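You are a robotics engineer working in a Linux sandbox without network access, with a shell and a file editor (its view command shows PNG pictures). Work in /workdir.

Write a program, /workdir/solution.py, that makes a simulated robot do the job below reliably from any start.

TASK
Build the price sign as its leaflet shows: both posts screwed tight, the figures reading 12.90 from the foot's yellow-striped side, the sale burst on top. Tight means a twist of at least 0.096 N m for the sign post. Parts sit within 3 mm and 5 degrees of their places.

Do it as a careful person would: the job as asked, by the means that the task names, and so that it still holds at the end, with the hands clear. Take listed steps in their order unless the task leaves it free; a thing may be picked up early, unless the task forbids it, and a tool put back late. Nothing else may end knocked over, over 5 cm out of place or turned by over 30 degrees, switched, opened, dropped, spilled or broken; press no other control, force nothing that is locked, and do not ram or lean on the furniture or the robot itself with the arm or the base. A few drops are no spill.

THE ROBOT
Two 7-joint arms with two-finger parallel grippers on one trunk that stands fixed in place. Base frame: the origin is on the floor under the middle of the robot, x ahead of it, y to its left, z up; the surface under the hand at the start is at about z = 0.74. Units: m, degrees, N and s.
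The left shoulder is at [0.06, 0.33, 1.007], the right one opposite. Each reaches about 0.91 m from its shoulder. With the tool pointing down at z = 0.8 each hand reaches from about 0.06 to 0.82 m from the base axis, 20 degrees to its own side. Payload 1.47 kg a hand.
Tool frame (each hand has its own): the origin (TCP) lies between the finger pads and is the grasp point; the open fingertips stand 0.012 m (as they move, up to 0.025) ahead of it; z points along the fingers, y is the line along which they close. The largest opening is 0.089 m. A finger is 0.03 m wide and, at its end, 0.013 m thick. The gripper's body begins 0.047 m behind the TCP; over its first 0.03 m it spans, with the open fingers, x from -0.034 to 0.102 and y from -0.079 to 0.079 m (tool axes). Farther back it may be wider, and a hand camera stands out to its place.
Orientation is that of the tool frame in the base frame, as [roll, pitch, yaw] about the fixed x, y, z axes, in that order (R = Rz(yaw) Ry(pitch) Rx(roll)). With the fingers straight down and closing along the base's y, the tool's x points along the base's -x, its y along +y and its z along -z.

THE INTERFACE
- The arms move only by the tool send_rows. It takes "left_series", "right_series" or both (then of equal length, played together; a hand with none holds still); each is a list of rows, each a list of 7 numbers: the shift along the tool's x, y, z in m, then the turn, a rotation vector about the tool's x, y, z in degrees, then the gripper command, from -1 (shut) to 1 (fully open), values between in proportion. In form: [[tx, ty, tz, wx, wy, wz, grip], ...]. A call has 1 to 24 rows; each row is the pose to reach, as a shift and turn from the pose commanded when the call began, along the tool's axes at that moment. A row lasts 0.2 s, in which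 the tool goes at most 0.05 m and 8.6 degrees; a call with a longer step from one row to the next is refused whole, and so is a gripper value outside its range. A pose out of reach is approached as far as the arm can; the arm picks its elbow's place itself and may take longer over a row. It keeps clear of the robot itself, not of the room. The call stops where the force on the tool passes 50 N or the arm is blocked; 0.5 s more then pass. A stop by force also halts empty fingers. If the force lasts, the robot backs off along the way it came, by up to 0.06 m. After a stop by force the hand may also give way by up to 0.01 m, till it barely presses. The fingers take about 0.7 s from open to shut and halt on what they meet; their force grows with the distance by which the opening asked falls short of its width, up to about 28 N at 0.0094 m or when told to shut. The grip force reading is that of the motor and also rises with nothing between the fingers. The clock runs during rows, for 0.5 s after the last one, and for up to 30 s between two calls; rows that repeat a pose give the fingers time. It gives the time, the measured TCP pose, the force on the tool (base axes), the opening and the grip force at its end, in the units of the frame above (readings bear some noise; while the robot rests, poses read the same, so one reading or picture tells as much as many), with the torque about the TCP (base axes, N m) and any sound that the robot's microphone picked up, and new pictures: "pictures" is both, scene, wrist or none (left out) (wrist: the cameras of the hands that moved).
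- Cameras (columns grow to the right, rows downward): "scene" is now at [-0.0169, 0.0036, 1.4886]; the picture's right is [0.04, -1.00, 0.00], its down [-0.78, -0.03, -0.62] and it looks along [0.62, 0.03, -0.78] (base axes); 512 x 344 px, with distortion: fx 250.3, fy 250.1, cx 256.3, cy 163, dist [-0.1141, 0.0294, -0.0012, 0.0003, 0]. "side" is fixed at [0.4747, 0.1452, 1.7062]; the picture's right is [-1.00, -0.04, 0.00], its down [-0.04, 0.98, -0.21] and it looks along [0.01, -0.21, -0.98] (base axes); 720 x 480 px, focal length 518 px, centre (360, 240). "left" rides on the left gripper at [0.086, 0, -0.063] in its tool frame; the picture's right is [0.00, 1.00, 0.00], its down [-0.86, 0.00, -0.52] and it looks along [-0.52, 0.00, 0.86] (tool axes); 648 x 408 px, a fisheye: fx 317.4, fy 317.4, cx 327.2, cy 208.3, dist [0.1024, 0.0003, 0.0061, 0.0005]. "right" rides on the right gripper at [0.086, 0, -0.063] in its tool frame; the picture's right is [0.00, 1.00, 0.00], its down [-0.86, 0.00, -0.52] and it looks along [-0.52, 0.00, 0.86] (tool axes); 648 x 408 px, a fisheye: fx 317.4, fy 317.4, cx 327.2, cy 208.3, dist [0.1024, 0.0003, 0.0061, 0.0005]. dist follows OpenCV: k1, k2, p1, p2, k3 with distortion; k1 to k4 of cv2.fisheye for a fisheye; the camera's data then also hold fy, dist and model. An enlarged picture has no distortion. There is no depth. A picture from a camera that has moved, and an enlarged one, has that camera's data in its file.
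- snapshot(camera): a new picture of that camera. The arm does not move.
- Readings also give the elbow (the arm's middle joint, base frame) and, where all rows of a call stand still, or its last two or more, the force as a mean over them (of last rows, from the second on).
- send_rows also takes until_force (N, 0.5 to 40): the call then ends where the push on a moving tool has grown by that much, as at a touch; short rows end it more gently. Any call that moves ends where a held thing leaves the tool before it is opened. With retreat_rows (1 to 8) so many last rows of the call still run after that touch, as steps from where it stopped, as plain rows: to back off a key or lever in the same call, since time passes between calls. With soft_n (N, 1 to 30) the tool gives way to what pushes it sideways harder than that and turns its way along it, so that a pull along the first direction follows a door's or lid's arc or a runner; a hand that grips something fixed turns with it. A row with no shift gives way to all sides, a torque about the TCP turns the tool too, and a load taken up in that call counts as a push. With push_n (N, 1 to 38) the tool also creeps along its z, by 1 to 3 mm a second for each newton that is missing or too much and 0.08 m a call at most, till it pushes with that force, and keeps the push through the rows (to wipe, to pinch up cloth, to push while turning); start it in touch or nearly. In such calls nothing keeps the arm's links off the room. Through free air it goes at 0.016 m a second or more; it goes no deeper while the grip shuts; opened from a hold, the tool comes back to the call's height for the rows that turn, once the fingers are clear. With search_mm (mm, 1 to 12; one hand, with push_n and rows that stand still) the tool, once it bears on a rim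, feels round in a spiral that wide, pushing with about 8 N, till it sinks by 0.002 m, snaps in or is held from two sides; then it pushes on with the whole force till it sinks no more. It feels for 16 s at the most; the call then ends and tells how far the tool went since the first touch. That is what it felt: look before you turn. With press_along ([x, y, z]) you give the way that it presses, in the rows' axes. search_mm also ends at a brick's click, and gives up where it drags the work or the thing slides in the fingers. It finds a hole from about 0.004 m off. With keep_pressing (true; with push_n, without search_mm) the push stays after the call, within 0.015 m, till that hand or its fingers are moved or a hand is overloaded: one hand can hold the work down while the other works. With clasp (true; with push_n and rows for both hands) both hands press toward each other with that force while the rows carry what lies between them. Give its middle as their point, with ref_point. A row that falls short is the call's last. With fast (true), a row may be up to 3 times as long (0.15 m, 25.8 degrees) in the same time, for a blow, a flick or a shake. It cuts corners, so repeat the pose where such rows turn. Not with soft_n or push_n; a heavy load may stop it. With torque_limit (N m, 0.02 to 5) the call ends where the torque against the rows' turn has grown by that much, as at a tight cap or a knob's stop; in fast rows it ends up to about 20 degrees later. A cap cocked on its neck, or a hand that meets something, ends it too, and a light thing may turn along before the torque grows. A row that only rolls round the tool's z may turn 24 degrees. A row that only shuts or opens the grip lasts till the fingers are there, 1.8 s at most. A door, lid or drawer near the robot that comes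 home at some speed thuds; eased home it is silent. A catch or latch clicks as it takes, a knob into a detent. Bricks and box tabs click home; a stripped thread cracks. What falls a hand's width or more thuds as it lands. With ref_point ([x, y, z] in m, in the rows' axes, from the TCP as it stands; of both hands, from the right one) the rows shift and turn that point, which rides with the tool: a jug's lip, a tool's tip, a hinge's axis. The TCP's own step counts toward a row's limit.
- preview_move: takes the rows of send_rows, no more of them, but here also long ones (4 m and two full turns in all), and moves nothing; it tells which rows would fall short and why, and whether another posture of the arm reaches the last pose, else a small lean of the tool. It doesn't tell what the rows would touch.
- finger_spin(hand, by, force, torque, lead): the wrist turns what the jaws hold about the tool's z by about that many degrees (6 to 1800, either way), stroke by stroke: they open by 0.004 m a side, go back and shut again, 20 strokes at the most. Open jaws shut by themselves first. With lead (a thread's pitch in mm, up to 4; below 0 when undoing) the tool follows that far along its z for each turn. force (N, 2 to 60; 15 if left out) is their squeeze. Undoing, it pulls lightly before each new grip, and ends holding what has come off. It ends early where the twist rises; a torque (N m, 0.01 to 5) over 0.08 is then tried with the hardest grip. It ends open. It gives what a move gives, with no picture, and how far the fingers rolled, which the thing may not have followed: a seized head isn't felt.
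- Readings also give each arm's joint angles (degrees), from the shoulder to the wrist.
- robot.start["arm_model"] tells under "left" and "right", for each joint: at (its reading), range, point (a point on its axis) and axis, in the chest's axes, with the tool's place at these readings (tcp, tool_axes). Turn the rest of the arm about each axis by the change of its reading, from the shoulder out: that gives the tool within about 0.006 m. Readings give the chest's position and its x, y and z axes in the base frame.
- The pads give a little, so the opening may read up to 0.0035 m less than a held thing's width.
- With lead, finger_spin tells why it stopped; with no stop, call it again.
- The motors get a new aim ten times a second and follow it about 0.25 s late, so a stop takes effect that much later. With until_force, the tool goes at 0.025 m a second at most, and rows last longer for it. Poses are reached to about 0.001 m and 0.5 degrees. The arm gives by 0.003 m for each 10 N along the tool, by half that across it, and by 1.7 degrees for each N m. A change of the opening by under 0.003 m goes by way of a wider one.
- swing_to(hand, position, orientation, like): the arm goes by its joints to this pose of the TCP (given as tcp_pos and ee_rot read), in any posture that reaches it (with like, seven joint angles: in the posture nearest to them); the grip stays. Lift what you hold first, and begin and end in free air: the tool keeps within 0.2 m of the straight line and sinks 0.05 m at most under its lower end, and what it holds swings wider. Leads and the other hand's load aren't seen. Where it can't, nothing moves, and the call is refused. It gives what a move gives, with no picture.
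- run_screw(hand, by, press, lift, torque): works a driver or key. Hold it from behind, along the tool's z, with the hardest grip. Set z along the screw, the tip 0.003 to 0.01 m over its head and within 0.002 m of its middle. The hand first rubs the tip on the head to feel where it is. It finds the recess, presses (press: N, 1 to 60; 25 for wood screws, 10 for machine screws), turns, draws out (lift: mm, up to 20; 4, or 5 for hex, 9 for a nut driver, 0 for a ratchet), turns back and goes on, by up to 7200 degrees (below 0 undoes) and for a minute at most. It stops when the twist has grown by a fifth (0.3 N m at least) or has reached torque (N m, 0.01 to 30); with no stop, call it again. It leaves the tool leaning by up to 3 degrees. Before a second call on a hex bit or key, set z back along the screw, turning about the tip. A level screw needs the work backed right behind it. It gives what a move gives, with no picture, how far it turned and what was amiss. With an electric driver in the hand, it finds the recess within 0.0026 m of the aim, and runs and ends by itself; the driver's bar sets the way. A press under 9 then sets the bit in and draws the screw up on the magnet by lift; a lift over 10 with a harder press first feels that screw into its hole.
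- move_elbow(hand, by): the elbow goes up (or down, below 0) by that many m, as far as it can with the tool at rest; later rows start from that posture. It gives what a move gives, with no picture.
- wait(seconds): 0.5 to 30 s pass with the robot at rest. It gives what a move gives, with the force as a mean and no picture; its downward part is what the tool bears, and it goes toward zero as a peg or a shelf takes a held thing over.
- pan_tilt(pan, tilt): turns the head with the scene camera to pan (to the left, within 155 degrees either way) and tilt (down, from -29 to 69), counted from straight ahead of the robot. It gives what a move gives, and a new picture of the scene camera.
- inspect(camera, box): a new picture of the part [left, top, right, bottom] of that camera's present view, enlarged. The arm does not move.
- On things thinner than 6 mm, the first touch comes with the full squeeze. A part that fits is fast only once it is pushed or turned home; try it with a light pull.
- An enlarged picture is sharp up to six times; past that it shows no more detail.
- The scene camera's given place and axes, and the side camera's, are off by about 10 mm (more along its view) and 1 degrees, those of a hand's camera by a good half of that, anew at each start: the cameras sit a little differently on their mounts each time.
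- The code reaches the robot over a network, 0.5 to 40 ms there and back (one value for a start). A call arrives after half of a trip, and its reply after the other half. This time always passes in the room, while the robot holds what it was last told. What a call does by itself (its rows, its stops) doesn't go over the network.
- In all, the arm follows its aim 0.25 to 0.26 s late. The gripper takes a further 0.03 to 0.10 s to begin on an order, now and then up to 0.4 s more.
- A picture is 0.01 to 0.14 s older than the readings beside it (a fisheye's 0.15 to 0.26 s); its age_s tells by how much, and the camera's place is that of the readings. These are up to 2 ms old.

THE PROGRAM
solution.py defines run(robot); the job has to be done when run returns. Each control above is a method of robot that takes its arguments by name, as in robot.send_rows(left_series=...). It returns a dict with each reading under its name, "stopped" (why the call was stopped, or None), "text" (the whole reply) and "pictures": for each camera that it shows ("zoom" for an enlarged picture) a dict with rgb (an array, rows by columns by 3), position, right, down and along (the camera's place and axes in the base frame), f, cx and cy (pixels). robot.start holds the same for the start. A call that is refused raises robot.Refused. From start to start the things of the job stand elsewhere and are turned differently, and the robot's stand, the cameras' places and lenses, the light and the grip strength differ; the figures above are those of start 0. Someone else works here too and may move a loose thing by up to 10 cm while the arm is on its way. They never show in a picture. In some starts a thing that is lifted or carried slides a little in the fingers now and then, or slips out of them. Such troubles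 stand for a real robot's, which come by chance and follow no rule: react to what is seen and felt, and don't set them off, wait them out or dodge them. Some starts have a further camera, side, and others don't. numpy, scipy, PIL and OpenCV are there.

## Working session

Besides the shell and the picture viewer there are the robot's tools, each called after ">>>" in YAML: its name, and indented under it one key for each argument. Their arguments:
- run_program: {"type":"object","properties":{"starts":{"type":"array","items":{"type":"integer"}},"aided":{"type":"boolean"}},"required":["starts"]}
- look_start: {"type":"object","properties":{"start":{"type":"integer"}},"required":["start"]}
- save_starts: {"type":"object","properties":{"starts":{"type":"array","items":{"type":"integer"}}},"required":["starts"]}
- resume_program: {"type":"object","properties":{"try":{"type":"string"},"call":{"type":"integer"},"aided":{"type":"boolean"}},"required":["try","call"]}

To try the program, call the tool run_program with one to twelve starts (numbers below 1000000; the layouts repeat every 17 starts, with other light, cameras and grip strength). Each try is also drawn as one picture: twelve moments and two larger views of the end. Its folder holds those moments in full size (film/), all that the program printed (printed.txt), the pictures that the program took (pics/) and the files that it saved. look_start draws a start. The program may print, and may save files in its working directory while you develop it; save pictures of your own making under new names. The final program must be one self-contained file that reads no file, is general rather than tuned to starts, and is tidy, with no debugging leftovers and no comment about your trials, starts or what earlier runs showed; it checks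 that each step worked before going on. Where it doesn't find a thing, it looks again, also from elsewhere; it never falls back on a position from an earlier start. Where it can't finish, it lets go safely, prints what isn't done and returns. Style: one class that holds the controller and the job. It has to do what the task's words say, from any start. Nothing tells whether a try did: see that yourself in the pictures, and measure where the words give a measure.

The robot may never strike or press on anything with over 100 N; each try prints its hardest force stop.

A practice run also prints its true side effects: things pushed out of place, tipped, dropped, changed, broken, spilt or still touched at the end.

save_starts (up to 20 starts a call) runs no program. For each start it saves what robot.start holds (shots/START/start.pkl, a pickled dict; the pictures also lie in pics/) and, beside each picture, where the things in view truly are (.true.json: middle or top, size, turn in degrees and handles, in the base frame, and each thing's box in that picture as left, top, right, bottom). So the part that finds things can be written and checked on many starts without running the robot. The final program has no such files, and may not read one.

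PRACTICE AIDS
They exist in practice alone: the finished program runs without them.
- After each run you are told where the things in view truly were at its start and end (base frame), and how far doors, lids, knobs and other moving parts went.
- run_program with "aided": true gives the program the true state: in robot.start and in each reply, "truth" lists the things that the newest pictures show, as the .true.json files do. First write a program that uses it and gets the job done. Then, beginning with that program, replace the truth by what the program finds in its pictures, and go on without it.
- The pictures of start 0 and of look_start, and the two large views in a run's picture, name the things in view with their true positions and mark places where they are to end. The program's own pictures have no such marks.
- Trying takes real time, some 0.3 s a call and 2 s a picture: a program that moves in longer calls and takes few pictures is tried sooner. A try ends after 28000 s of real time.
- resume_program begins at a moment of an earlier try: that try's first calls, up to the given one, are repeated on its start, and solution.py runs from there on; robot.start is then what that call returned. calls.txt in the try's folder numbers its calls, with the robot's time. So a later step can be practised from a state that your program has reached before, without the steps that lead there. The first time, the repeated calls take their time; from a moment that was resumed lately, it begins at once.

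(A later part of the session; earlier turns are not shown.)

```bash
cd /workdir && cat see.py ctl.py
```

```text
from geo import *


# Pictures. A view is an enlarged picture with the pose of its camera.

def tints(rgb):
    """How much each pixel looks like each material, from 0 to 255."""
    logs = np.log(cv2.GaussianBlur(rgb.astype(np.float32), (0, 0), 0.8) + 4)
    warm, sunny, light = logs[..., 0] - logs[..., 1], logs[..., 1] - logs[..., 2], logs.mean(2)
    table = (np.abs(warm - 0.26) < 0.18) & (np.abs(sunny - 0.43) < 0.22)
    if not table.any():
        table = ~table
    warm, sunny, light = (value + usual - np.median(value[table])
                          for value, usual in ((warm, 0.22), (sunny, 0.4), (light, 0)))
    red = ramp(warm, 0.45, 0.85) * ramp(warm - sunny, -0.1, 0.2)
    yellow = ramp(sunny - warm, 0.4, 0.9) * ramp(warm, -0.25, -0.1)
    grey = ramp(warm + sunny, 0.52, 0.22) * ramp(warm, -0.35, -0.2) * ramp(warm, 0.35, 0.2)
    wood = ramp(warm + sunny, 0.3, 0.5) * ramp(sunny, 0.1, 0.25) * ramp(warm, 0, 0.1) * (1 - red) * (1 - yellow)
    pale, dark = grey * ramp(light, -0.5, -0.1), grey * ramp(light, 0.3, -0.1)
    return {name: np.uint8(255 * tint) for name, tint in
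            dict(red=red, yellow=yellow, grey=grey, wood=wood, pale=pale, dark=dark, ink=1 - pale).items()}


def project(view, points):
    local = apply(inverse(view.camera), points)
    return np.clip(view.f * local[..., :2] / np.maximum(local[..., 2:], 1e-3) + view.centre, -2e4, 2e4)


def sample(image, pixels):
    pixels = np.float32(pixels).reshape(len(pixels), -1, 2)
    return np.float32(cv2.remap(image, pixels, None, cv2.INTER_LINEAR)) / 255


def silhouette(shape, pieces):
    mask = np.zeros(shape, np.uint8)
    for pixels in pieces:
        cv2.fillConvexPoly(mask, cv2.convexHull(np.int32(np.round(pixels * 8))), 255, shift=3)
    return mask


def without_lookalikes(view, kind, others):
    """The view with the leaflet, and whatever has the tint of this kind of thing, left out."""
    solids = []
    for other, tint in product(others, kind.looks):
        shown = other.kind.solids[:1] if other.kind is LEAFLET else looks_of(other.kind, other.pose).get(tint, [])
        solids += [apply(other.pose, solid) for solid in shown]
    covered = silhouette(view.free.shape, [project(view, solid) for solid in solids])
    return Record(**dict(vars(view), free=view.free & ~cv2.dilate(covered, np.ones((7, 7)))))


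def behind(eye, points, pose, boxes):
    """Which points lie behind or inside one of the boxes."""
    start = apply(inverse(pose), points)
    way = apply(inverse(pose), eye) - start + 1e-9
    way /= np.linalg.norm(way, axis=1, keepdims=True)
    low, high = ((boxes[:, side] + inset - start[:, None]) / way[:, None] for side, inset in ((0, 5e-4), (1, -5e-4)))
    return (np.maximum(low, high).min(2) > np.maximum(np.minimum(low, high).max(2), 0)).any(1)


def hidden(eye, points, things):
    return np.any([behind(eye, points, thing.pose, thing.kind.boxes) for thing in things], 0)


def outline(view, solids):
    """Points along the solids' outline in the view, with the outward directions in the picture."""
    pieces = [project(view, solid) for solid in solids]
    points, normals = [np.zeros((0, 3))], [np.zeros((0, 2))]
    for solid, pixels in zip(solids, pieces):
        ring = cv2.convexHull(np.float32(pixels), returnPoints=False)[:, 0]
        for first, second in zip(ring, np.roll(ring, -1)):
            way = pixels[second] - pixels[first]
            length = np.hypot(*way)
            if 3 < length < 4000:
                count = int(np.ceil(length / 9))
                points.append(solid[first] + (np.arange(count)[:, None] + 0.5) / count * (solid[second] - solid[first]))
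                normals.append(np.tile(way[::-1] * (1, -1) / length, (count, 1)))
    points, normals = np.vstack(points), np.vstack(normals)
    if len(points):
        outer = sample(silhouette(view.free.shape, pieces), project(view, points) + 2.5 * normals)[:, 0] < 0.3
        points, normals = points[outer], normals[outer]
    return points, normals


def edge_offsets(view, tint, pixels, normals, reach):
    """How far out from each pixel the tint ends, and how clearly."""
    steps = np.arange(-reach - 6, reach + 6.1, 0.5)
    lines = [np.clip(pixels[:, None] + steps[:, None] * normals[:, None] + normals[:, None, ::-1] * (side, -side),
                     0, np.array(view.free.shape[::-1]) - 1) for side in (-1.5, 0, 1.5)]
    share, colour, free = (np.mean([sample(image, line) for line in lines], 0)
                           for image in (view.tints[tint], view.rgb, view.free))
    contrast = (share[:, 7:-17] - share[:, 17:-7]) * free[:, 7:-17] * free[:, 17:-7]
    best = np.argmax(contrast * np.exp(-0.5 * (steps[12:-12] / reach) ** 2), 1)
    change = np.linalg.norm(np.gradient(colour, axis=1), axis=2)
    rows = np.arange(len(pixels))[:, None]
    peak = best + 7 + np.argmax(change[rows, best[:, None] + 7 + np.arange(11)], 1)
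    near = peak[:, None] + np.arange(-4, 5)
    weight = np.maximum(change[rows, near] - 0.4 * change[rows, peak[:, None]], 1e-9)
    return np.average(steps[near], 1, weight), contrast[rows[:, 0], best]


def edges(view, part, others, reach):
    """The visible points of the part's outline, and where the picture has them.

    Each row holds a point, the pixels by which it moves outward for a metre along each axis,
    its offset in pixels and the contrast of the edge found."""
    rows, eye = [np.zeros((0, 8))], view.camera[:3, 3]
    for tint, solids in looks_of(part.kind, part.pose).items():
        points, normals = outline(view, [apply(part.pose, solid) for solid in solids])
        if not len(points):
            continue
        pixels = project(view, points)
        seen = (sample(view.free, pixels)[:, 0] > 0.9) & (points[:, 2] >= TABLE + part.kind.shade)
        unlike = [is_upright(part.pose) and not any(solid is shown for shown in solids) for solid in part.kind.solids]
        seen &= ~hidden(eye, points, [thing for thing in others if thing is not part])
        seen &= ~behind(eye, points, part.pose, part.kind.boxes[unlike])
        if seen.any():
            points, normals, pixels = points[seen], normals[seen], pixels[seen]
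            moves = [project(view, points + step) - pixels for step in 1e-5 * np.eye(3)]
            slope = np.stack([(move * normals).sum(1) for move in moves], 1) / 1e-5
            rows.append(np.column_stack([points, slope, *edge_offsets(view, tint, pixels, normals, reach)]))
    return np.vstack(rows)


def agreement(views, part, others, favour=0.0):
    """The share of the part's visible outline that the views bear out, and the weight of that evidence."""
    found = np.vstack([edges(view, part, others, 2) for view in views])
    borne_out = np.sum(ramp(found[:, 7], 0.1, 0.35) * ramp(np.abs(found[:, 6]), 3.5, 2))
    return borne_out / (len(found) + 3), borne_out - (0.35 - favour) * len(found)


# How many millimetres and degrees a thing is likely to be off: along and about x, y and z.
ON_TABLE = (25, 25, 0, 0, 0, 4)
ANYHOW = (10, 10, 10, 12, 12, 12)
# The turns from which an outline is fitted again if it fits poorly.
TIPS = [turn(*axis * angle) for axis in np.eye(3) for angle in (-25, 25)] + [turn(y=a) for a in (-55, 55, 90)]


def nudge(change):
    return shift(*change[:3] / 1000) @ turn(*change[3:])


def leverage(frame, found):
    """The pixels by which each edge moves for a millimetre along, and a degree about, the frame's axes."""
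    arm, slope = found[:, :3] - frame[:3, 3], found[:, 3:6]
    return np.hstack([slope @ frame[:3, :3] / 1000, np.radians(np.cross(arm, slope) @ frame[:3, :3])])


def adjust(views, parts, others, spread, reaches=(16, 8, 4, 3), pivot=None, mount_spread=(0,) * 6):
    """Moves the parts, and the camera on its mount, till the outlines fit the views. Returns the camera's move.

    The spreads say how many millimetres and degrees each is likely to be off: along and about the pivot's axes,
    or else the base's axes through its middle."""
    spreads = np.r_[np.tile(spread, len(parts)), mount_spread] + 1e-4
    total, mount = np.zeros(len(spreads)), np.eye(4)
    for reach in reaches:
        frames = [shift(*middle_of(part)) if pivot is None else pivot for part in parts]
        slopes, offsets = [], []
        for view, (index, part) in product(views, enumerate(parts)):
            found = edges(view, part, others, reach)
            found = found[found[:, 7] > 0.25]
            slope = np.zeros((len(found), len(parts) + 1, 6))
            slope[:, index], slope[:, -1] = leverage(frames[index], found), -leverage(view.camera, found)
            slopes.append(slope.reshape(-1, len(spreads)))
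            offsets.append(found[:, 6])
        slopes, offsets, step = np.vstack(slopes), np.concatenate(offsets), np.zeros(len(spreads))
        for scale in reach * np.array([1, 0.5, 0.3, 0.2, 0.2]):
            weighted = 0.3 * slopes.T / (scale ** 2 + (offsets - slopes @ step) ** 2)
            stiffness = weighted @ slopes + np.diag(spreads ** -2)
            step = np.linalg.solve(stiffness, weighted @ offsets - total / spreads ** 2)
        total += step
        *moves, camera_move = (nudge(change) for change in step.reshape(-1, 6))
        for part, frame, move in zip(parts, frames, moves):
            part.pose = frame @ move @ inverse(frame) @ part.pose
        for view in views:
            view.camera = view.camera @ camera_move
        mount = mount @ camera_move
    return mount


def search(views, kind, poses, radius, step, count=1):
    """Slides the poses, which differ by their yaw, as far as the radius; returns the best (score, pose) pairs."""
    looks, span, ring = looks_of(kind, poses[0]), int(radius / step), np.ones((7, 7), np.uint8)
    corners = np.vstack([solid for solids in looks.values() for solid in solids])
    placed = np.vstack([apply(pose, corners) for pose in poses])
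    middle = placed.mean(0)
    half = span + int(1.5 * np.linalg.norm(placed - middle, axis=1).max() / step) + 6
    grid = middle + step * np.dstack([*np.mgrid[-half:half + 1, -half:half + 1][::-1], np.zeros((2 * half + 1,) * 2)])
    scores = np.zeros((len(poses), len(looks), 2 * span + 1, 2 * span + 1), np.float32)
    for view in views:
        eye, pixels = view.camera[:3, 3], project(view, grid)
        free = sample(view.free, pixels)
        for layer, (tint, solids) in enumerate(looks.items()):
            share = sample(view.tints[tint], pixels) * free
            doubt = share + 0.4 * (1 - free)
            for score, pose in zip(scores[:, layer], poses):
                rays = [apply(pose, solid) - eye for solid in solids]
                hits = [eye + ray * (middle[2] - eye[2]) / np.minimum(ray[:, 2:], -0.01) for ray in rays]
                pieces = [(hit - middle)[:, :2] / step + half for hit in hits]
                low = np.clip(np.int32(np.vstack(pieces).min(0)) - 4, span, 2 * half - span - 1)
                high = np.clip(np.int32(np.vstack(pieces).max(0)) + 6, low + 1, 2 * half - span + 1)
                window = np.s_[low[1] - span:high[1] + span, low[0] - span:high[0] + span]
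                inner = silhouette((high - low)[::-1], [piece - low for piece in pieces])
                for image, mask, sign in ((share, inner, 1), (doubt, cv2.dilate(inner, ring) - inner, -1)):
                    score += sign * cv2.matchTemplate(image[window], np.float32(mask / (mask.sum() + 1)), cv2.TM_CCORR)
    scores = np.maximum(scores / len(views), 0).prod(1) ** (1 / len(looks))
    best, results = scores.max(0), []
    for _ in range(count):
        row, column = np.unravel_index(best.argmax(), best.shape)
        pose = shift((column - span) * step, (row - span) * step) @ poses[scores[:, row, column].argmax()]
        results.append((best[row, column], pose))
        cv2.circle(best, (int(column), int(row)), int(0.03 / step), -1, -1)
    return results


def legibility(views, pose, figure, others):
    """How well the front of a tile at that pose shows the figure: up to 1, and middling if no view shows the front."""
    across, up = np.meshgrid(np.arange(-13, 14), np.arange(17, 54))
    stroke = 4 * np.int32(STROKES[figure]) - (-54, 66)
    ink = cv2.polylines(np.zeros((4 * 37, 4 * 27), np.uint8), [stroke], False, 255, 18)
    ink = cv2.resize(ink, (27, 37), interpolation=cv2.INTER_AREA).ravel()
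    face, scores = np.column_stack([across.ravel(), np.full(across.size, -2.3), up.ravel()]) / 1000, []
    for view in views:
        eye, points = view.camera[:3, 3], apply(pose, face)
        sight = apply(inverse(pose), eye) - TILE.middle
        seen = (sample(view.free, project(view, points))[:, 0] > 0.9) & ~hidden(eye, points, others)
        if -sight[1] < 0.25 * np.linalg.norm(sight) or seen.mean() < 0.55:
            continue
        for x, z in product((-0.0015, 0, 0.0015), repeat=2):
            light = sample(view.rgb, project(view, apply(pose, face[seen] + (x, 0, z))))[:, 0].sum(1)
            contrast = light.std() / light.mean()
            scores.append(-np.corrcoef(light, ink[seen])[0, 1] * ramp(contrast, 0.1, 0.25) if contrast > 0.1 else 0)
    return max(scores, default=0.4)
from see import *


class Controller:
    def __init__(self, robot):
        self.robot = robot
        self.now = robot.start
        chest = np.array(self.now["chest position"])
        self.arms = {hand: Record(
            at=np.array(model["at"]), range=np.array(model["range"]), points=model["point"] + chest,
            axes=model["axis"] / np.linalg.norm(model["axis"], axis=1, keepdims=True), tcp=model["tcp"] + chest,
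            tool=Rotation.from_matrix(np.transpose(model["tool_axes"])).as_matrix())
            for hand, model in robot.start["arm_model"].items()}
        self.lenses = {camera: Record(
            f=picture["f"], centre=np.array([picture["cx"], picture["cy"]]), size=picture["rgb"].shape[1::-1])
            for camera, picture in robot.start["pictures"].items()}
        self.mounts = {camera: np.eye(4) for camera in ("scene", *HANDS)}
        self.opening = dict.fromkeys(HANDS, FULL_OPENING)
        self.shunned = {hand: [] for hand in HANDS}
        self.hand, self.load, self.head, self.overview = HANDS[0], None, None, None
        self.things, self.steps, self.past_slides = [], [], []
        self.within_reach, self.knocks = False, 0

    # Moving the arms

    def call(self, name, **arguments):
        reply = getattr(self.robot, name)(**arguments)
        if "left_tcp_pos" in reply:
            self.now = reply
        if self.load:
            part = self.load.part
            part.pose = self.tool() @ inverse(self.load.grasp)
            if abs(self.reading("gripper_width") - self.load.width) > 0.003:
                part.pose, part.lost, self.load = set_on(part.kind, part.pose, TABLE), True, None
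                raise Mishap(f"the {part.kind.name} slipped out of the fingers")
        return reply

    def reading(self, name, hand=None):
        return np.array(self.now[f"{hand or self.hand}_{name}"])

    def tool(self, hand=None):
        pose = shift(*self.reading("tcp_pos", hand))
        pose[:3, :3] = Rotation.from_euler("xyz", self.reading("ee_rot", hand), degrees=True).as_matrix()
        return pose

    def rows(self, path, **options):
        """Sends the poses as rows; returns why the call was stopped, if it was."""
        back, grip = inverse(self.tool()), 2 * self.opening[self.hand] / FULL_OPENING - 1
        series = [[float(v) for v in (*(back @ pose)[:3, 3], *turn_of(back @ pose), grip)] for pose in path]
        return self.call("send_rows", **{self.hand + "_series": series}, **options)["stopped"]

    def line(self, goal, step=0.02, **options):
        """Goes straight to the goal; returns why it was stopped, if it was."""
        path = between(self.tool(), goal, step) + [goal]
        for first in range(0, len(path), 24):
            stage = path[first:first + 24]
            if stopped := self.rows(stage, **options):
                return stopped
            if not is_near(self.tool(), stage[-1], 0.025, 1.5):
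                return "out of reach"
        return None

    def rise(self, height):
        self.line(shift(z=height) @ self.tool(), 0.01)

    def settle(self, goal):
        """Goes straight to the goal and takes out what error is left."""
        for _ in range(3):
            if not is_near(self.tool(), goal, 0.0006, 0.5):
                self.line(goal, 0.012)
        if not is_near(self.tool(), goal, 0.005, 3):
            self.shunned[self.hand].append((goal, 3))
            raise Mishap(f"the {self.hand} hand did not get there")

    def jaws(self, opening):
        self.opening[self.hand] = min(opening, FULL_OPENING)
        self.rows([self.tool()] * 2)
        return self.reading("gripper_width")

    def swing_to(self, pose, angles):
        """Swings to the pose, in the posture nearest to the angles; returns what stopped it, if anything."""
        orientation = Rotation.from_matrix(pose[:3, :3]).as_euler("xyz", degrees=True).tolist()
        return self.call("swing_to", hand=self.hand, position=pose[:3, 3].tolist(), orientation=orientation,
                         like=angles.tolist())["stopped"]

    def swing(self, goal):
        """Goes to the goal by the joints, in two halves if need be; returns whether it got there."""
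        arm, start, before = self.arms[self.hand], self.tool(), self.reading("joint angles")
        angles = arm_solve(arm, goal[None])[0][0]
        halfway = (angles + before) / 2
        for stages in ([(goal, angles)], [(arm_chain(arm, halfway[None])[2][0], halfway), (goal, angles)]):
            with suppress(self.robot.Refused):
                if not any(self.swing_to(*stage) for stage in stages):
                    return not self.rows([self.tool()])
                self.knocks += 1
                self.swing_to(start, before)
                break
        if self.knocks > 2:
            raise Unfinished("the arms keep meeting something unseen")
        return False

    def room(self, angles):
        """For each posture, the least room round the working arm and its load."""
        return np.min(self.clearance(self.hand, angles, self.opening[self.hand], load=self.load), 0)

    def perches(self, pose):
        """The pose itself, and poses over it between which and it the hand has a free straight way."""
        arm, found = self.arms[self.hand], []
        inward = (arm.points[0] - pose[:3, 3]) * (1, 1, 0)
        for rise, share in ((0, 0), (0.04, 0), (0.09, 0.03), (0.15, 0.066), (0.06, 0.15)):
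            top = shift(*inward * share) @ shift(z=rise) @ pose
            angles, spare = arm_solve(arm, np.array([pose, *between(pose, top, 0.01)]))
            rooms = self.room(angles)
            if not rise or spare[-1] >= 0 and rooms.min() > min(0.004, rooms[0] - 0.002):
                found.append(Record(pose=top, angles=angles[-1], detour=rise + share, room=rooms[0]))
        return found

    def routes(self, goal):
        """Ways to rise, swing over and come down to the goal, the plainest first, with the room that each spares."""
        arm, starts, ends = self.arms[self.hand], self.perches(self.tool()), self.perches(goal)
        starts[0].angles = self.reading("joint angles")
        needed = min(0.01, starts[0].room - 0.002, ends[0].room - 0.002)
        pairs = sorted(product(starts, ends), key=lambda pair: pair[0].detour + pair[1].detour)
        for arch, (first, last) in product((0, 0.1, 0.2), pairs):
            crest = shift(z=arch) @ arm_chain(arm, (first.angles + last.angles)[None] / 2)[2]
            over, spare = arm_solve(arm, crest)
            if not arch or spare[0] >= 0:
                postures = [first.angles, *over[:bool(arch)], last.angles]
                arc = np.vstack([np.linspace(*leg, 60) for leg in zip(postures, postures[1:])])
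                swings = [*crest[:bool(arch)], last.pose]
                yield Record(first=first, last=last, swings=swings, spare=self.room(arc).min() - needed)

    def travel(self, goal):
        """Takes the hand to the goal, over the things on the table; returns whether it got there."""
        best = None
        for route in self.routes(goal):
            if route.spare > (best.spare + 0.002 if best else 0):
                best = route
                if best.spare > 0.015:
                    break
        if best:
            if best.first.detour:
                self.line(best.first.pose)
            if all(self.swing(pose) for pose in best.swings) and best.last.detour and self.line(goal, until_force=8):
                self.line(best.last.pose)
        self.log("  route", best and (round(best.first.detour, 2), len(best.swings), round(best.last.detour, 2), round(best.spare * 1000)))
        if is_near(self.tool(), goal, 0.015, 6):
            return True
        self.shunned[self.hand].append((goal, 10))
        return False

    def reach(self, goal):
        if not self.travel(goal):
            raise Mishap(f"the {self.hand} hand did not get there")

    def rest_pose(self, hand):
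        side = 1 if hand == "left" else -1
        return hand_pose((0.25, 0.36 * side, 1.08), -120 * side)

    def park(self):
        if gap(self.tool(), self.rest_pose(self.hand))[0] > 0.02:
            self.reach(self.rest_pose(self.hand))

    def use(self, hand):
        """Makes this the working hand, unless the other one holds a part; the other one gets out of the way."""
        if hand != self.hand and not self.load:
            self.park()
            self.hand = hand

    # Room and reach

    def nearer_hand(self, point):
        return min(HANDS, key=lambda hand: np.linalg.norm(self.arms[hand].points[0] - point))

    def others(self, *parts):
        """The things whose places are known, without these."""
        return [thing for thing in self.things if not thing.lost and not any(thing is part for part in parts)]

    def distances(self, points, without=(), table=True):
        """Distance of each point from the table and the things on it."""
        nearest = points[..., 2] - TABLE if table else np.full(points.shape[:-1], np.inf)
        for thing in self.others(*without, self.load and self.load.part):
            near = np.linalg.norm(points - middle_of(thing), axis=-1) < thing.kind.radius + 0.11
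            local = apply(inverse(thing.pose), points[near])[:, None]
            beyond = np.maximum(thing.kind.boxes[:, 0] - local, local - thing.kind.boxes[:, 1])
            nearest[near] = np.minimum(nearest[near], np.linalg.norm(np.maximum(beyond, 0), axis=-1).min(1))
        return nearest

    def outside(self, points):
        """How far each point lies outside the outline round all the things on the table."""
        ways = rod(1, 0, 0)[::2].T
        corners = np.vstack([apply(thing.pose, thing.kind.solids[0]) for thing in self.others()])
        return (points @ ways - (corners @ ways).max(0)).max(-1)

    def clearance(self, hand, angles, opening, target=None, load=None):
        """For each posture, the room round the fingers and their load, and round the hand and arm."""
        joints, _, tools = arm_chain(self.arms[hand], angles)
        fingers, body = hand_spheres(opening)
        if load:
            corners = apply(inverse(load.grasp), load.part.kind.corners)
            fingers = np.vstack([fingers, np.c_[corners, np.zeros(len(corners))]])
        near, far = apply_each(tools, fingers[:, :3]), apply_each(tools, body[:, :3])
        share = np.linspace(0, 1, 6)[:, None]
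        forearm = joints[:, 3:4] * (1 - share) + joints[:, 5:6] * share
        round_fingers = (self.distances(near, [target]) - fingers[:, 3]).min(1)
        round_hand = (np.minimum(self.distances(far), far[..., 0] - TRUNK_FRONT) - body[:, 3]).min(1)
        return round_fingers, np.minimum(round_hand, self.distances(forearm).min(1) - 0.07)

    def strain(self, hand, poses, opening, target=None, margin=0.0, load=None):
        """What it costs to put the tool at each pose: endless where it is out of reach or would collide."""
        angles, spare = arm_solve(self.arms[hand], poses)
        cost, reached = np.full(len(poses), np.inf), spare > 0
        if reached.any():
            fingers, body = np.array(self.clearance(hand, angles[reached], opening, target, load)) - margin
            tight = ramp(fingers, 0.004, 0) + 2 * ramp(body, 0.03, 0) ** 2 + ramp(spare[reached], 25, 0) ** 2
            cost[reached] = np.where((fingers > 0) & (body > 0.002), tight, np.inf)
        for pose, penalty in self.shunned[hand]:
            cost[alike(poses, pose, 0.03)] += penalty
        return np.where(cost < 20, cost, np.inf)
```

```bash
cd /workdir && cat eye.py
```

```text
from ctl import *


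class Eyes(Controller):
    # Taking pictures

    def turn_head(self, pan, tilt):
        picture = self.call("pan_tilt", pan=pan, tilt=tilt)["pictures"]["scene"]
        axes = np.transpose([picture[axis] for axis in ("right", "down", "along")])
        self.head = shift(*picture["position"])
        self.head[:3, :3] = Rotation.from_matrix(axes).as_matrix()

    def robot_solids(self, hand, camera):
        """Solids that enclose what the camera can see of this arm."""
        fingers, body = hand_spheres(self.reading("gripper_width", hand))
        groups = [fingers[fingers[:, 1] * side > 0] for side in (-1, 1)]
        groups += [ball[None] for ball in body if camera != hand or ball[0] < 0.05]
        rays = np.array([ray for ray in product((-1, 0, 1), repeat=3) if any(ray)])
        rays = 1.15 * rays / np.linalg.norm(rays, axis=1, keepdims=True)
        solids = [apply(self.tool(hand), np.vstack([ball[:3] + ball[3] * rays for ball in group])) for group in groups]
        if camera == "scene":
            joints = arm_chain(self.arms[hand], self.reading("joint angles", hand)[None])[0][0]
            solids += [np.vstack([joints[k] + 0.075 * rays for k in link]) for link in ((1, 3), (3, 5))]
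        return solids

    def view(self, camera, point, radius):
        """An enlarged picture of what lies within the radius of the point."""
        pose = (self.head if camera == "scene" else self.tool(camera) @ HAND_CAMERA) @ self.mounts[camera]
        lens, local = self.lenses[camera], apply(inverse(pose), point)
        aside = np.hypot(*local[:2]) + 1e-9
        angle = np.arctan2(aside, local[2])
        half = max(45, lens.f * np.arctan(radius / np.linalg.norm(local)))
        pixel = np.clip(lens.centre + lens.f * angle * (1 + 0.15 * angle ** 2) * local[:2] / aside, 0, lens.size)
        box = [int(edge) for corner in (pixel - half, pixel + half) for edge in np.clip(corner, 0, lens.size)]
        picture = self.call("inspect", camera=camera, box=box)["pictures"]["zoom"]
        rgb = np.ascontiguousarray(picture["rgb"], np.uint8)
        centre = np.array([picture["cx"], picture["cy"]])
        view = Record(rgb=rgb, tints=tints(rgb), camera=pose, f=picture["f"], centre=centre)
        solids = [solid for hand in HANDS if camera in ("scene", hand) for solid in self.robot_solids(hand, camera)]
        ahead = [project(view, solid) for solid in solids if apply(inverse(pose), solid)[:, 2].min() > 0.01]
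        view.free = cv2.erode(~silhouette(rgb.shape[:2], ahead), np.ones((5, 5)), borderValue=0)
        return view

    def views_of(self, thing, count, distance=0.21, radius=None, taken=()):
        """Pictures of the thing by the working hand, from sides that differ from each other and from those taken."""
        point, views = middle_of(thing), []
        ways = np.array(list(product(range(0, 360, 20), (32, 47, 60, 72), (0, 0.07, 0.15))))
        poses = np.array([view_pose(point, azimuth, elevation, distance + extra) for azimuth, elevation, extra in ways])
        cameras = (poses @ HAND_CAMERA)[:, :3, 3]
        sights = unit(cameras - point)
        looks = looks_of(thing.kind, thing.pose)
        marks = apply(thing.pose, np.vstack([solid for solids in looks.values() for solid in solids]))
        openings = [self.reading("gripper_width")] + [FULL_OPENING] * (not self.load)
        costs = np.max([self.strain(self.hand, poses, width, margin=0.025, load=self.load) for width in openings], 0)
        costs += 14 * ways[:, 2] + 0.7 * (ways[:, 1] < 40)
        if thing.kind in (TILE, BURST):
            costs += 1.5 * ramp(np.abs(sights @ thing.pose[:3, 1]), 0.35, 0.1)
        for index in np.flatnonzero(np.isfinite(costs)):
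            costs[index] += 5 * hidden(cameras[index], marks, self.others(thing)).mean()
            if "pale" in looks:
                backdrop = marks - sights[index] * (marks[:, 2:] - TABLE) / sights[index, 2]
                costs[index] += 1.5 * hidden(cameras[index], backdrop, [self.leaflet]).mean()
        while len(views) < count and np.isfinite(costs).any():
            overlap = [3 * ramp(sights @ unit(view.camera[:3, 3] - point), 0.45, 1) ** 2 for view in [*taken, *views]]
            front = 1.5 * ramp(sights @ thing.pose[:3, 1], -0.5, -0.2) * (thing.kind is TILE and not overlap)
            turning = np.array([gap(self.tool(), pose)[1] for pose in poses]) / 400
            index = np.argmin(costs + sum(overlap) + front + turning)
            costs[index] = np.inf
            if self.travel(poses[index]):
                if self.opening[self.hand] < FULL_OPENING and not self.load:
                    self.jaws(FULL_OPENING)
                views.append(self.view(self.hand, point, radius or thing.kind.radius + 0.05))
        return views

    # Finding things

    def guesses(self, views, thing, point, radius, step, count):
        """Likely poses of the thing within the radius of the point, with their scores, best first."""
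        kind, found = thing.kind, []
        views = [without_lookalikes(view, kind, self.others(thing)) for view in views]
        pitch = min(15, np.degrees(6 * step / min(kind.radius, 0.25)))
        may_have_fallen = kind.grasps and self.steps
        for attitude, height in product(kind.attitudes, (0, 0.016)) if may_have_fallen else [(kind.attitudes[0], 0)]:
            yaws = [0] if kind is POST and is_upright(attitude) else np.arange(0, 360, pitch)
            poses = [shift(*point[:2], TABLE + height) @ turn(z=yaw) @ attitude for yaw in yaws]
            for _, pose in search(views, kind, poses, radius, step, count):
                spot = pose @ inverse(attitude)
                finer = [spot @ turn(z=a * pitch / 2) @ attitude for a in range(-3, 4)]
                found += search(views, kind, finer, 7 * step, 0.6 * step)
        return sorted(found, key=lambda guess: -guess[0])

    def spot(self, thing):
        """Takes the thing's place from the head's overview, or from a look to either side if that doesn't show it."""
        thing.lost = True
        for pan in (0, 25, -25):
            point = np.array([0.55, pan / 100, TABLE])
            if pan:
                self.turn_head(pan, 48)
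            view = self.view("scene", point, 0.6) if pan else self.overview
            score, thing.pose = self.guesses([view], thing, point, 0.45, 0.004, 3)[0]
            if score > 0.4:
                thing.lost = False
                return
        raise Mishap(f"the {thing.kind.name} is not to be seen")

    def patches(self, point):
        """Spots that cover the work area, the nearest to the point first."""
        spots = np.array([(x, y, TABLE) for x, y in product(np.arange(0.3, 1, 0.16), np.arange(-0.56, 0.6, 0.16))])
        spots = spots[self.outside(spots) < 0.12]
        return spots[np.argsort(np.linalg.norm(spots - point, axis=1))]

    def likely(self, thing, guesses, least, count):
        """The best of the guesses that lie in the work area, one for each spot."""
        chosen = []
        for score, pose in sorted(guesses, key=lambda guess: -guess[0]):
            middle = apply(pose, thing.kind.middle)
            apart = all(np.linalg.norm(middle - other) > 0.035 for other, _ in chosen)
            if score > least and apart and self.outside(middle) < 0.15:
                chosen.append((middle, pose))
        return [pose for _, pose in chosen[:count]]

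    def head_guesses(self, thing, spots, count):
        """Likely poses of the thing in close looks that the head takes at these spots."""
        self.park()
        self.turn_head(0, 48)
        guesses = []
        for spot in spots:
            guesses += self.guesses([self.view("scene", spot, thing.kind.radius + 0.15)], thing, spot, 0.11, 0.0025, 2)
        yield from self.likely(thing, guesses, 0.3, count)

    def hand_guesses(self, thing, spots):
        """Likely poses of the thing in pictures that the hands take of these spots."""
        for spot in spots:
            self.use(self.nearer_hand(spot))
            views = self.views_of(Record(kind=RAIL, pose=shift(*spot)), 2, 0.3, 0.2)
            guesses = [guess for view in views for guess in self.guesses([view], thing, spot, 0.13, 0.0025, 1)]
            yield from self.likely(thing, guesses, 0.35, 2)

    def remount(self, camera, views, marks, spread, reaches, mount_spread):
        """Corrects the camera's place on its mount till its views fit the things."""
        move = adjust(views, marks, self.others(), spread, reaches, mount_spread=mount_spread)
        self.mounts[camera] = self.mounts[camera] @ move

    def calibrate(self, hand):
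        """Finds how the hand's camera sits on its mount, from pictures of the foot, the rail and the rack."""
        self.use(hand)
        marks, views = [self.foot, self.rail, self.rack], []
        looks = (self.rack, 3, 0.22), (self.rail, 1, 0.3), (self.foot, 1, 0.32), (self.foot, 2, 0.23)
        for thing, count, distance in looks:
            views += self.views_of(thing, count, distance, 0.65 * distance, views[-1:])
        before = self.foot.pose[:3, 3] + self.rail.pose[:3, 3]
        self.remount(hand, views, marks[:2], ON_TABLE, (80, 80, 60, 40, 24), (7, 7, 7, 0.4, 0.4, 0.4))
        self.rack.pose = shift(*(self.foot.pose[:3, 3] + self.rail.pose[:3, 3] - before) / 2) @ self.rack.pose
        self.remount(hand, views, marks, ON_TABLE, (30, 20, 12, 6, 3, 3), (7, 7, 7, 1, 1, 1))
        if min(agreement(views, thing, self.others())[0] for thing in marks) < 0.5:
            self.mounts[hand] = np.eye(4)
            raise Mishap("the pictures of the table disagree")
        return views

    def read_rack(self, views):
        """The pose of each figure's tile in the rack; a tile that the views don't show well gets a closer look."""
        def scores(poses):
            return np.array([[legibility(views, pose, figure, self.others()) for pose in poses] for figure in STROKES])

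        sides = [[self.rack.pose @ flip @ shift(x, 0, HOLDER_FLOOR) for x in RACK_SLOTS] for flip in RACK.flips]
        poses = max(sides, key=lambda poses: scores(poses).max(0).sum())
        for pose, score in zip(poses, scores(poses).max(0)):
            if score < 0.7:
                self.use(self.nearer_hand(pose[:3, 3]))
                views = views + self.views_of(Record(kind=TILE, pose=pose), 1)
        table = scores(poses)
        rows, columns = linear_sum_assignment(-table)
        if min(score for figure, score in zip(STROKES, table[rows, columns]) if figure in SOCKETS) < 0.55:
            raise Mishap("the figures cannot be read")
        return {figure: poses[column] for figure, column in zip(STROKES, columns)}

    def survey(self, pan=0):
        """Finds all things on the table and calibrates the three cameras on them."""
        def thing(kind, pose=None, **traits):
            self.things.append(Record(kind=kind, pose=pose, lost=pose is None, placed=False, doubt=None, **traits))
            return self.things[-1]

        for hand in HANDS:
            self.hand = hand
            self.park()
        self.things = []
        self.turn_head(pan, 48)
        self.overview = self.view("scene", (0.55, 0, TABLE), 0.6)
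        self.leaflet, self.rack, self.foot, self.rail = map(thing, (LEAFLET, FULL_RACK, FOOT, RAIL))
        self.stand, self.holder = thing(FULL_STAND), thing(FULL_HOLDER)
        for found in self.things[:-1]:
            self.spot(found)
        self.holder.pose = self.rack.pose
        self.holder.pose = next(self.head_guesses(self.holder, self.patches(middle_of(self.rack)), 1), self.rack.pose)
        self.holder.lost = False
        views = [view for hand in HANDS[::-1] for view in self.calibrate(hand)]
        marks = [self.foot, self.rail, self.rack]
        for chosen, reaches in ((marks[:2], (24, 16, 10)), (marks, (6, 4, 3))):
            self.remount("scene", [self.overview], chosen, (0,) * 6, reaches, (7, 7, 12, 1, 1, 1))
        self.spot(self.leaflet)
        adjust([self.overview], [self.leaflet], self.others(), ON_TABLE, (4, 3))
        self.spot(self.stand)
        self.holder.lost = True
        for found in (self.holder, self.stand):
            self.locate(found)
        self.stand.pose = shift(*self.stand.pose[:2, 3], TABLE) @ turn(z=yaw_of(self.stand.pose))
        self.park()
        self.turn_head(0, 48)
        views += [self.view("scene", apply(self.rack.pose, (x, 0, 0.04)), 0.12) for x in (-0.1, 0.1)]
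        self.tiles = {figure: thing(TILE, pose, figure=figure) for figure, pose in self.read_rack(views).items()}
        self.posts = [thing(POST, self.holder.pose @ shift(x, 0, HOLDER_FLOOR)) for x in PEGS]
        self.burst = thing(BURST, self.stand.pose @ shift(z=HOLDER_FLOOR))
        self.rack.kind, self.holder.kind, self.stand.kind = RACK, HOLDER, STAND

    def seat_of(self, part):
        return part.base.pose @ part.seat

    def follow_foot(self):
        """Has the fitted parts go where the foot now is."""
        for part in self.steps:
            part.pose = self.seat_of(part) if part.placed else part.pose

    def berths(self, part):
        """The free places of the part's holder."""
        holder, places = {TILE.name: (self.rack, RACK_SLOTS), POST.name: (self.holder, PEGS),
                          BURST.name: (self.stand, [0])}.get(part.kind.name, (self.rack, []))
        spots = [holder.pose @ shift(x, 0, HOLDER_FLOOR) for x in places]
        return [spot for spot in spots if all(np.linalg.norm(middle_of(other) - apply(spot, other.kind.middle)) > 0.02
                                              for other in self.others(part) if other.kind is part.kind)]

    def sockets(self, part):
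        """All places that hold the part upright: in its holder, and in the sign as far as that is built."""
        like = [step for step in self.steps if step.kind is part.kind and (step is part or not step.placed)]
        seats = [self.seat_of(step) for step in like if step.base is self.foot or step.base.placed]
        return self.berths(part) + seats + [shift(z=THREAD) @ seat for seat in seats if part.kind is POST]

    def fit(self, views, thing, start, reaches):
        """The thing's outline fitted to the views from this pose, and set into the socket or on the level it is at."""
        kind, others, trial = thing.kind, self.others(thing), Record(kind=thing.kind, pose=start)

        def rated(trial, favour=0.0):
            twin = any(np.linalg.norm(middle_of(other) - middle_of(trial)) < 0.012
                       for other in others if other.kind is kind)
            trial.share, trial.evidence = (0, -np.inf) if twin else agreement(views, trial, others, favour)
            return trial

        def socketed(pose):
            places = [place @ flip for place, flip in product(self.sockets(thing), kind.flips)]
            places = [place for place in places if sits(kind, pose, place)]
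            if not places:
                return None
            held = Record(kind=kind, pose=min(places, key=lambda place: np.linalg.norm(place[:3, 3] - pose[:3, 3])))
            adjust(views, [held], others, (2, 2, 0, kind.play, 0, kind is RAIL), (12, 8, 4, 3), held.pose)
            return rated(held, 0.1)

        if not kind.grasps:
            adjust(views, [trial], others, (25, 25, 0, kind.play, 0, 4), reaches, start)
            return rated(trial)
        standing_post = kind is POST and is_upright(start)
        adjust(views, [trial], others, ANYHOW[:3] + (0,) * 3 if standing_post else ANYHOW, reaches)
        if kind is POST:
            trial.pose = unrolled(trial.pose)
        if held := socketed(trial.pose):
            return held
        if (level := levelled(kind, trial.pose)) is not None:
            trial.pose = level
            adjust(views, [trial], others, (3, 3, 0, 0, 0, 0 if standing_post else 3), (4, 3))
        return max(filter(None, (rated(trial), socketed(start))), key=lambda trial: trial.evidence)

    def best_fit(self, views, thing, starts):
        trials = [self.fit(views, thing, start, (36, 24, 16, 10, 6, 3)) for start in starts]
        return max(trials, key=lambda trial: trial.evidence)

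    def accept(self, views, thing, pose):
        """Takes over the measured pose; a tile's figure tells which way round it is, and whether it is another tile."""
        found = thing
        if thing.kind is TILE:
            readings = list(product(self.tiles.values(), TILE.flips))
            scores = [legibility(views, pose @ flip, tile.figure, self.others(thing))
                      + 0.35 * (tile is thing) + 0.02 * (flip is TILE.flips[0]) for tile, flip in readings]
            found, flip = readings[np.argmax(scores)]
            pose = pose @ flip
        if found is not thing:
            thing.pose, thing.lost, found.placed = found.pose, True, False
        found.pose, found.lost = pose, False
        if thing is self.foot:
            self.follow_foot()

    def examine(self, thing):
        """Measures the thing from close by; False if it isn't near where it was thought to be."""
        views = self.views_of(thing, 2)
        if len(views) < 2 and not self.load:
            self.use(other_hand(self.hand))
            views += self.views_of(thing, 2 - len(views), taken=views)
        if not views:
            return False
        best = self.fit(views, thing, thing.pose, (24, 12, 6, 3))
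        if best.share < 0.6 or thing.lost or gap(best.pose, thing.pose)[0] > 0.004:
            views += self.views_of(thing, 1, 0.24, thing.kind.radius + 0.09, views)
            point = middle_of(thing)
            starts = [thing.pose, best.pose]
            starts += [pose for _, pose in self.guesses(views, thing, point, 0.08, 0.002, 2)[:6]]
            starts += [place for place in self.sockets(thing) if np.linalg.norm(place[:3, 3] - point) < 0.15]
            best = self.best_fit(views, thing, starts)
            if best.share < 0.7 and thing.kind.grasps:
                pivot = shift(*thing.kind.middle)
                tipped = [pose @ pivot @ tip @ inverse(pivot) for pose, tip in product((best.pose, thing.pose), TIPS)]
                best = max(best, self.best_fit(views, thing, tipped), key=lambda trial: trial.evidence)
        if best.share < thing.kind.least_share:
            return False
        self.accept(views, thing, best.pose)
        return not thing.lost

    def locate(self, thing):
        """Measures the thing; if it isn't where it was, looks for it with the head and then with the hands."""
        if not thing.lost and self.examine(thing):
            return
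        thing.lost, thing.placed = True, False
        last, spots = thing.pose, self.patches(middle_of(thing))
        for guesses in (self.head_guesses(thing, spots, 2), [last], self.hand_guesses(thing, spots)):
            for guess in guesses:
                thing.pose = guess
                if self.examine(thing):
                    return
        raise Unfinished(f"the {thing.kind.name} cannot be found")

    def glance(self, thing):
        """Refines the thing's place by a picture from where the hand is; returns how well that bears the place out."""
        view = self.view(self.hand, middle_of(thing), thing.kind.radius + 0.04)
        trial, others = Record(kind=thing.kind, pose=thing.pose), self.others(thing)
        adjust([view], [trial], others, (1, 1, 0, 0, 0, 0.5) if thing.placed else (4, 4, 0, 0, 0, 2))
        share = agreement([view], trial, others)[0] * (gap(trial.pose, thing.pose)[0] < 0.004)
        if share > 0.62:
            self.accept([view], thing, trial.pose)
        return share

    def confirm(self, thing):
        """Checks that the thing has stayed put; a poor picture will do if a closer look has borne out one like it."""
        pose, doubt = thing.pose, thing.doubt
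        least = 0.6 * doubt.share if doubt and gap(doubt.pose, pose)[0] < 0.004 else 0.62
        share = self.glance(thing)
        thing.doubt = Record(pose=pose, share=share) if share < least else None
        if thing.doubt:
            raise Mishap(f"the {thing.kind.name} is not where it was")

    def fit_grasp(self, views, others, grasp, angles, spread):
        """Fits the held part to the views, slid and turned in the fingers from that grasp; returns whether it fits."""
        load, tool, trials = self.load, self.tool(), []
        kind = load.part.kind
        views = [without_lookalikes(view, kind, others) for view in views]
        pads = tool @ shift(z=FINGERTIP - 0.01) @ turn(y=np.degrees(np.arctan2(-tool[2, 0], -tool[2, 2])))
        for slide, angle in product(np.arange(0, 0.038, 0.004), angles):
            swivel = pads @ turn(y=angle) @ inverse(pads)
            trial = Record(kind=kind, pose=swivel @ shift(z=-slide) @ tool @ inverse(grasp))
            adjust(views, [trial], others, spread, pivot=pads)
            trial.share, trial.evidence = agreement(views, trial, others)
            trials.append(trial)
        most = max(trial.evidence for trial in trials)
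        best = next(trial for trial in trials if trial.evidence >= most - 0.08 * abs(most) - 1)
        if best.share > 0.5:
            fitted = inverse(best.pose) @ tool
            load.grasp = fitted @ shift(y=(inverse(fitted) @ grasp)[1, 3])
        return best.share > 0.5

    def gauge(self):
        """Measures, with the holding hand's camera, how far the held part has slid between the fingers."""
        load, part = self.load, self.load.part
        view = self.view(self.hand, middle_of(part), part.kind.radius + 0.04)
        angles, swivel = ((0,), 0.1) if load.firm and part.kind is not RAIL else ((0, -8, 8), 5)
        return self.fit_grasp([view], self.others(part), load.grasp, angles, (0.3, 0.7, 2, 0, swivel, 0))

    def arm_in_the_way(self):
        """The working hand and its forearm, as a thing that the other hand has to look and move round."""
        joints = arm_chain(self.arms[self.hand], self.reading("joint angles")[None])[0][0]
        forearm = apply(inverse(self.tool()), np.linspace(joints[3], joints[5], 6))
        solids = SHUT_HAND + [block(0.1, 0.1, -0.05, 0.05) + point for point in forearm]
        return Record(kind=kind_of("arm", solids, {}), pose=self.tool(), lost=False)

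    def showing_pose(self):
        """The tool pose at which the other hand's camera can see the held part's flat side against the bare table."""
        load, viewer, tools, views = self.load, other_hand(self.hand), [], []
        shoulder, spots = self.arms[viewer].points[0], product(np.arange(0.3, 0.7, 0.03), np.arange(-0.24, 0.25, 0.03))
        for (x, y), aside, facing in product(spots, (-30, 0, 30), (-90, 90)):
            azimuth = np.degrees(np.arctan2(shoulder[1] - y, shoulder[0] - x)) + aside
            pose = shift(x, y, TABLE + 0.06) @ turn(z=azimuth + facing)
            tools.append(pose @ load.grasp)
            views.append(view_pose(apply(pose, load.part.kind.middle), azimuth, 40, 0.21))
        tools, views = np.array(tools), np.array(views)
        sight = np.array(list(product((-0.03, 0.03), (-0.02, 0.04), np.arange(0.14, 0.4, 0.03))))
        points = apply_each(views @ HAND_CAMERA, sight)
        clear = (self.distances(points, table=False) > 0.01) & (self.bare(points) | (sight[:, 2] < 0.25))
        costs = self.strain(self.hand, tools, 0, margin=0.02, load=load) + 4 * spacing(tools, self.tool())
        costs += self.strain(viewer, views, FULL_OPENING, margin=0.025) - 12 * clear.mean(1)
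        return tools[costs.argmin()] if np.isfinite(costs).any() else self.tool()

    def gauge_from_side(self):
        """Has the other hand's camera measure how the held part has slid and turned, as only its flat side shows."""
        load, holder = self.load, self.hand
        self.travel(self.showing_pose())
        self.things.append(self.arm_in_the_way())
        others = self.others(load.part)
        self.load, self.hand = None, other_hand(holder)
        try:
            views = self.views_of(load.part, 2, radius=load.part.kind.radius + 0.06)
            self.park()
        finally:
            self.load, self.hand = load, holder
            self.things.pop()
        angles = (0, -8, 8, -16, 16, -24, 24)
        return bool(views) and self.fit_grasp(views, others, load.first, angles, (2, 0.5, 2, 0, 4, 0))
```

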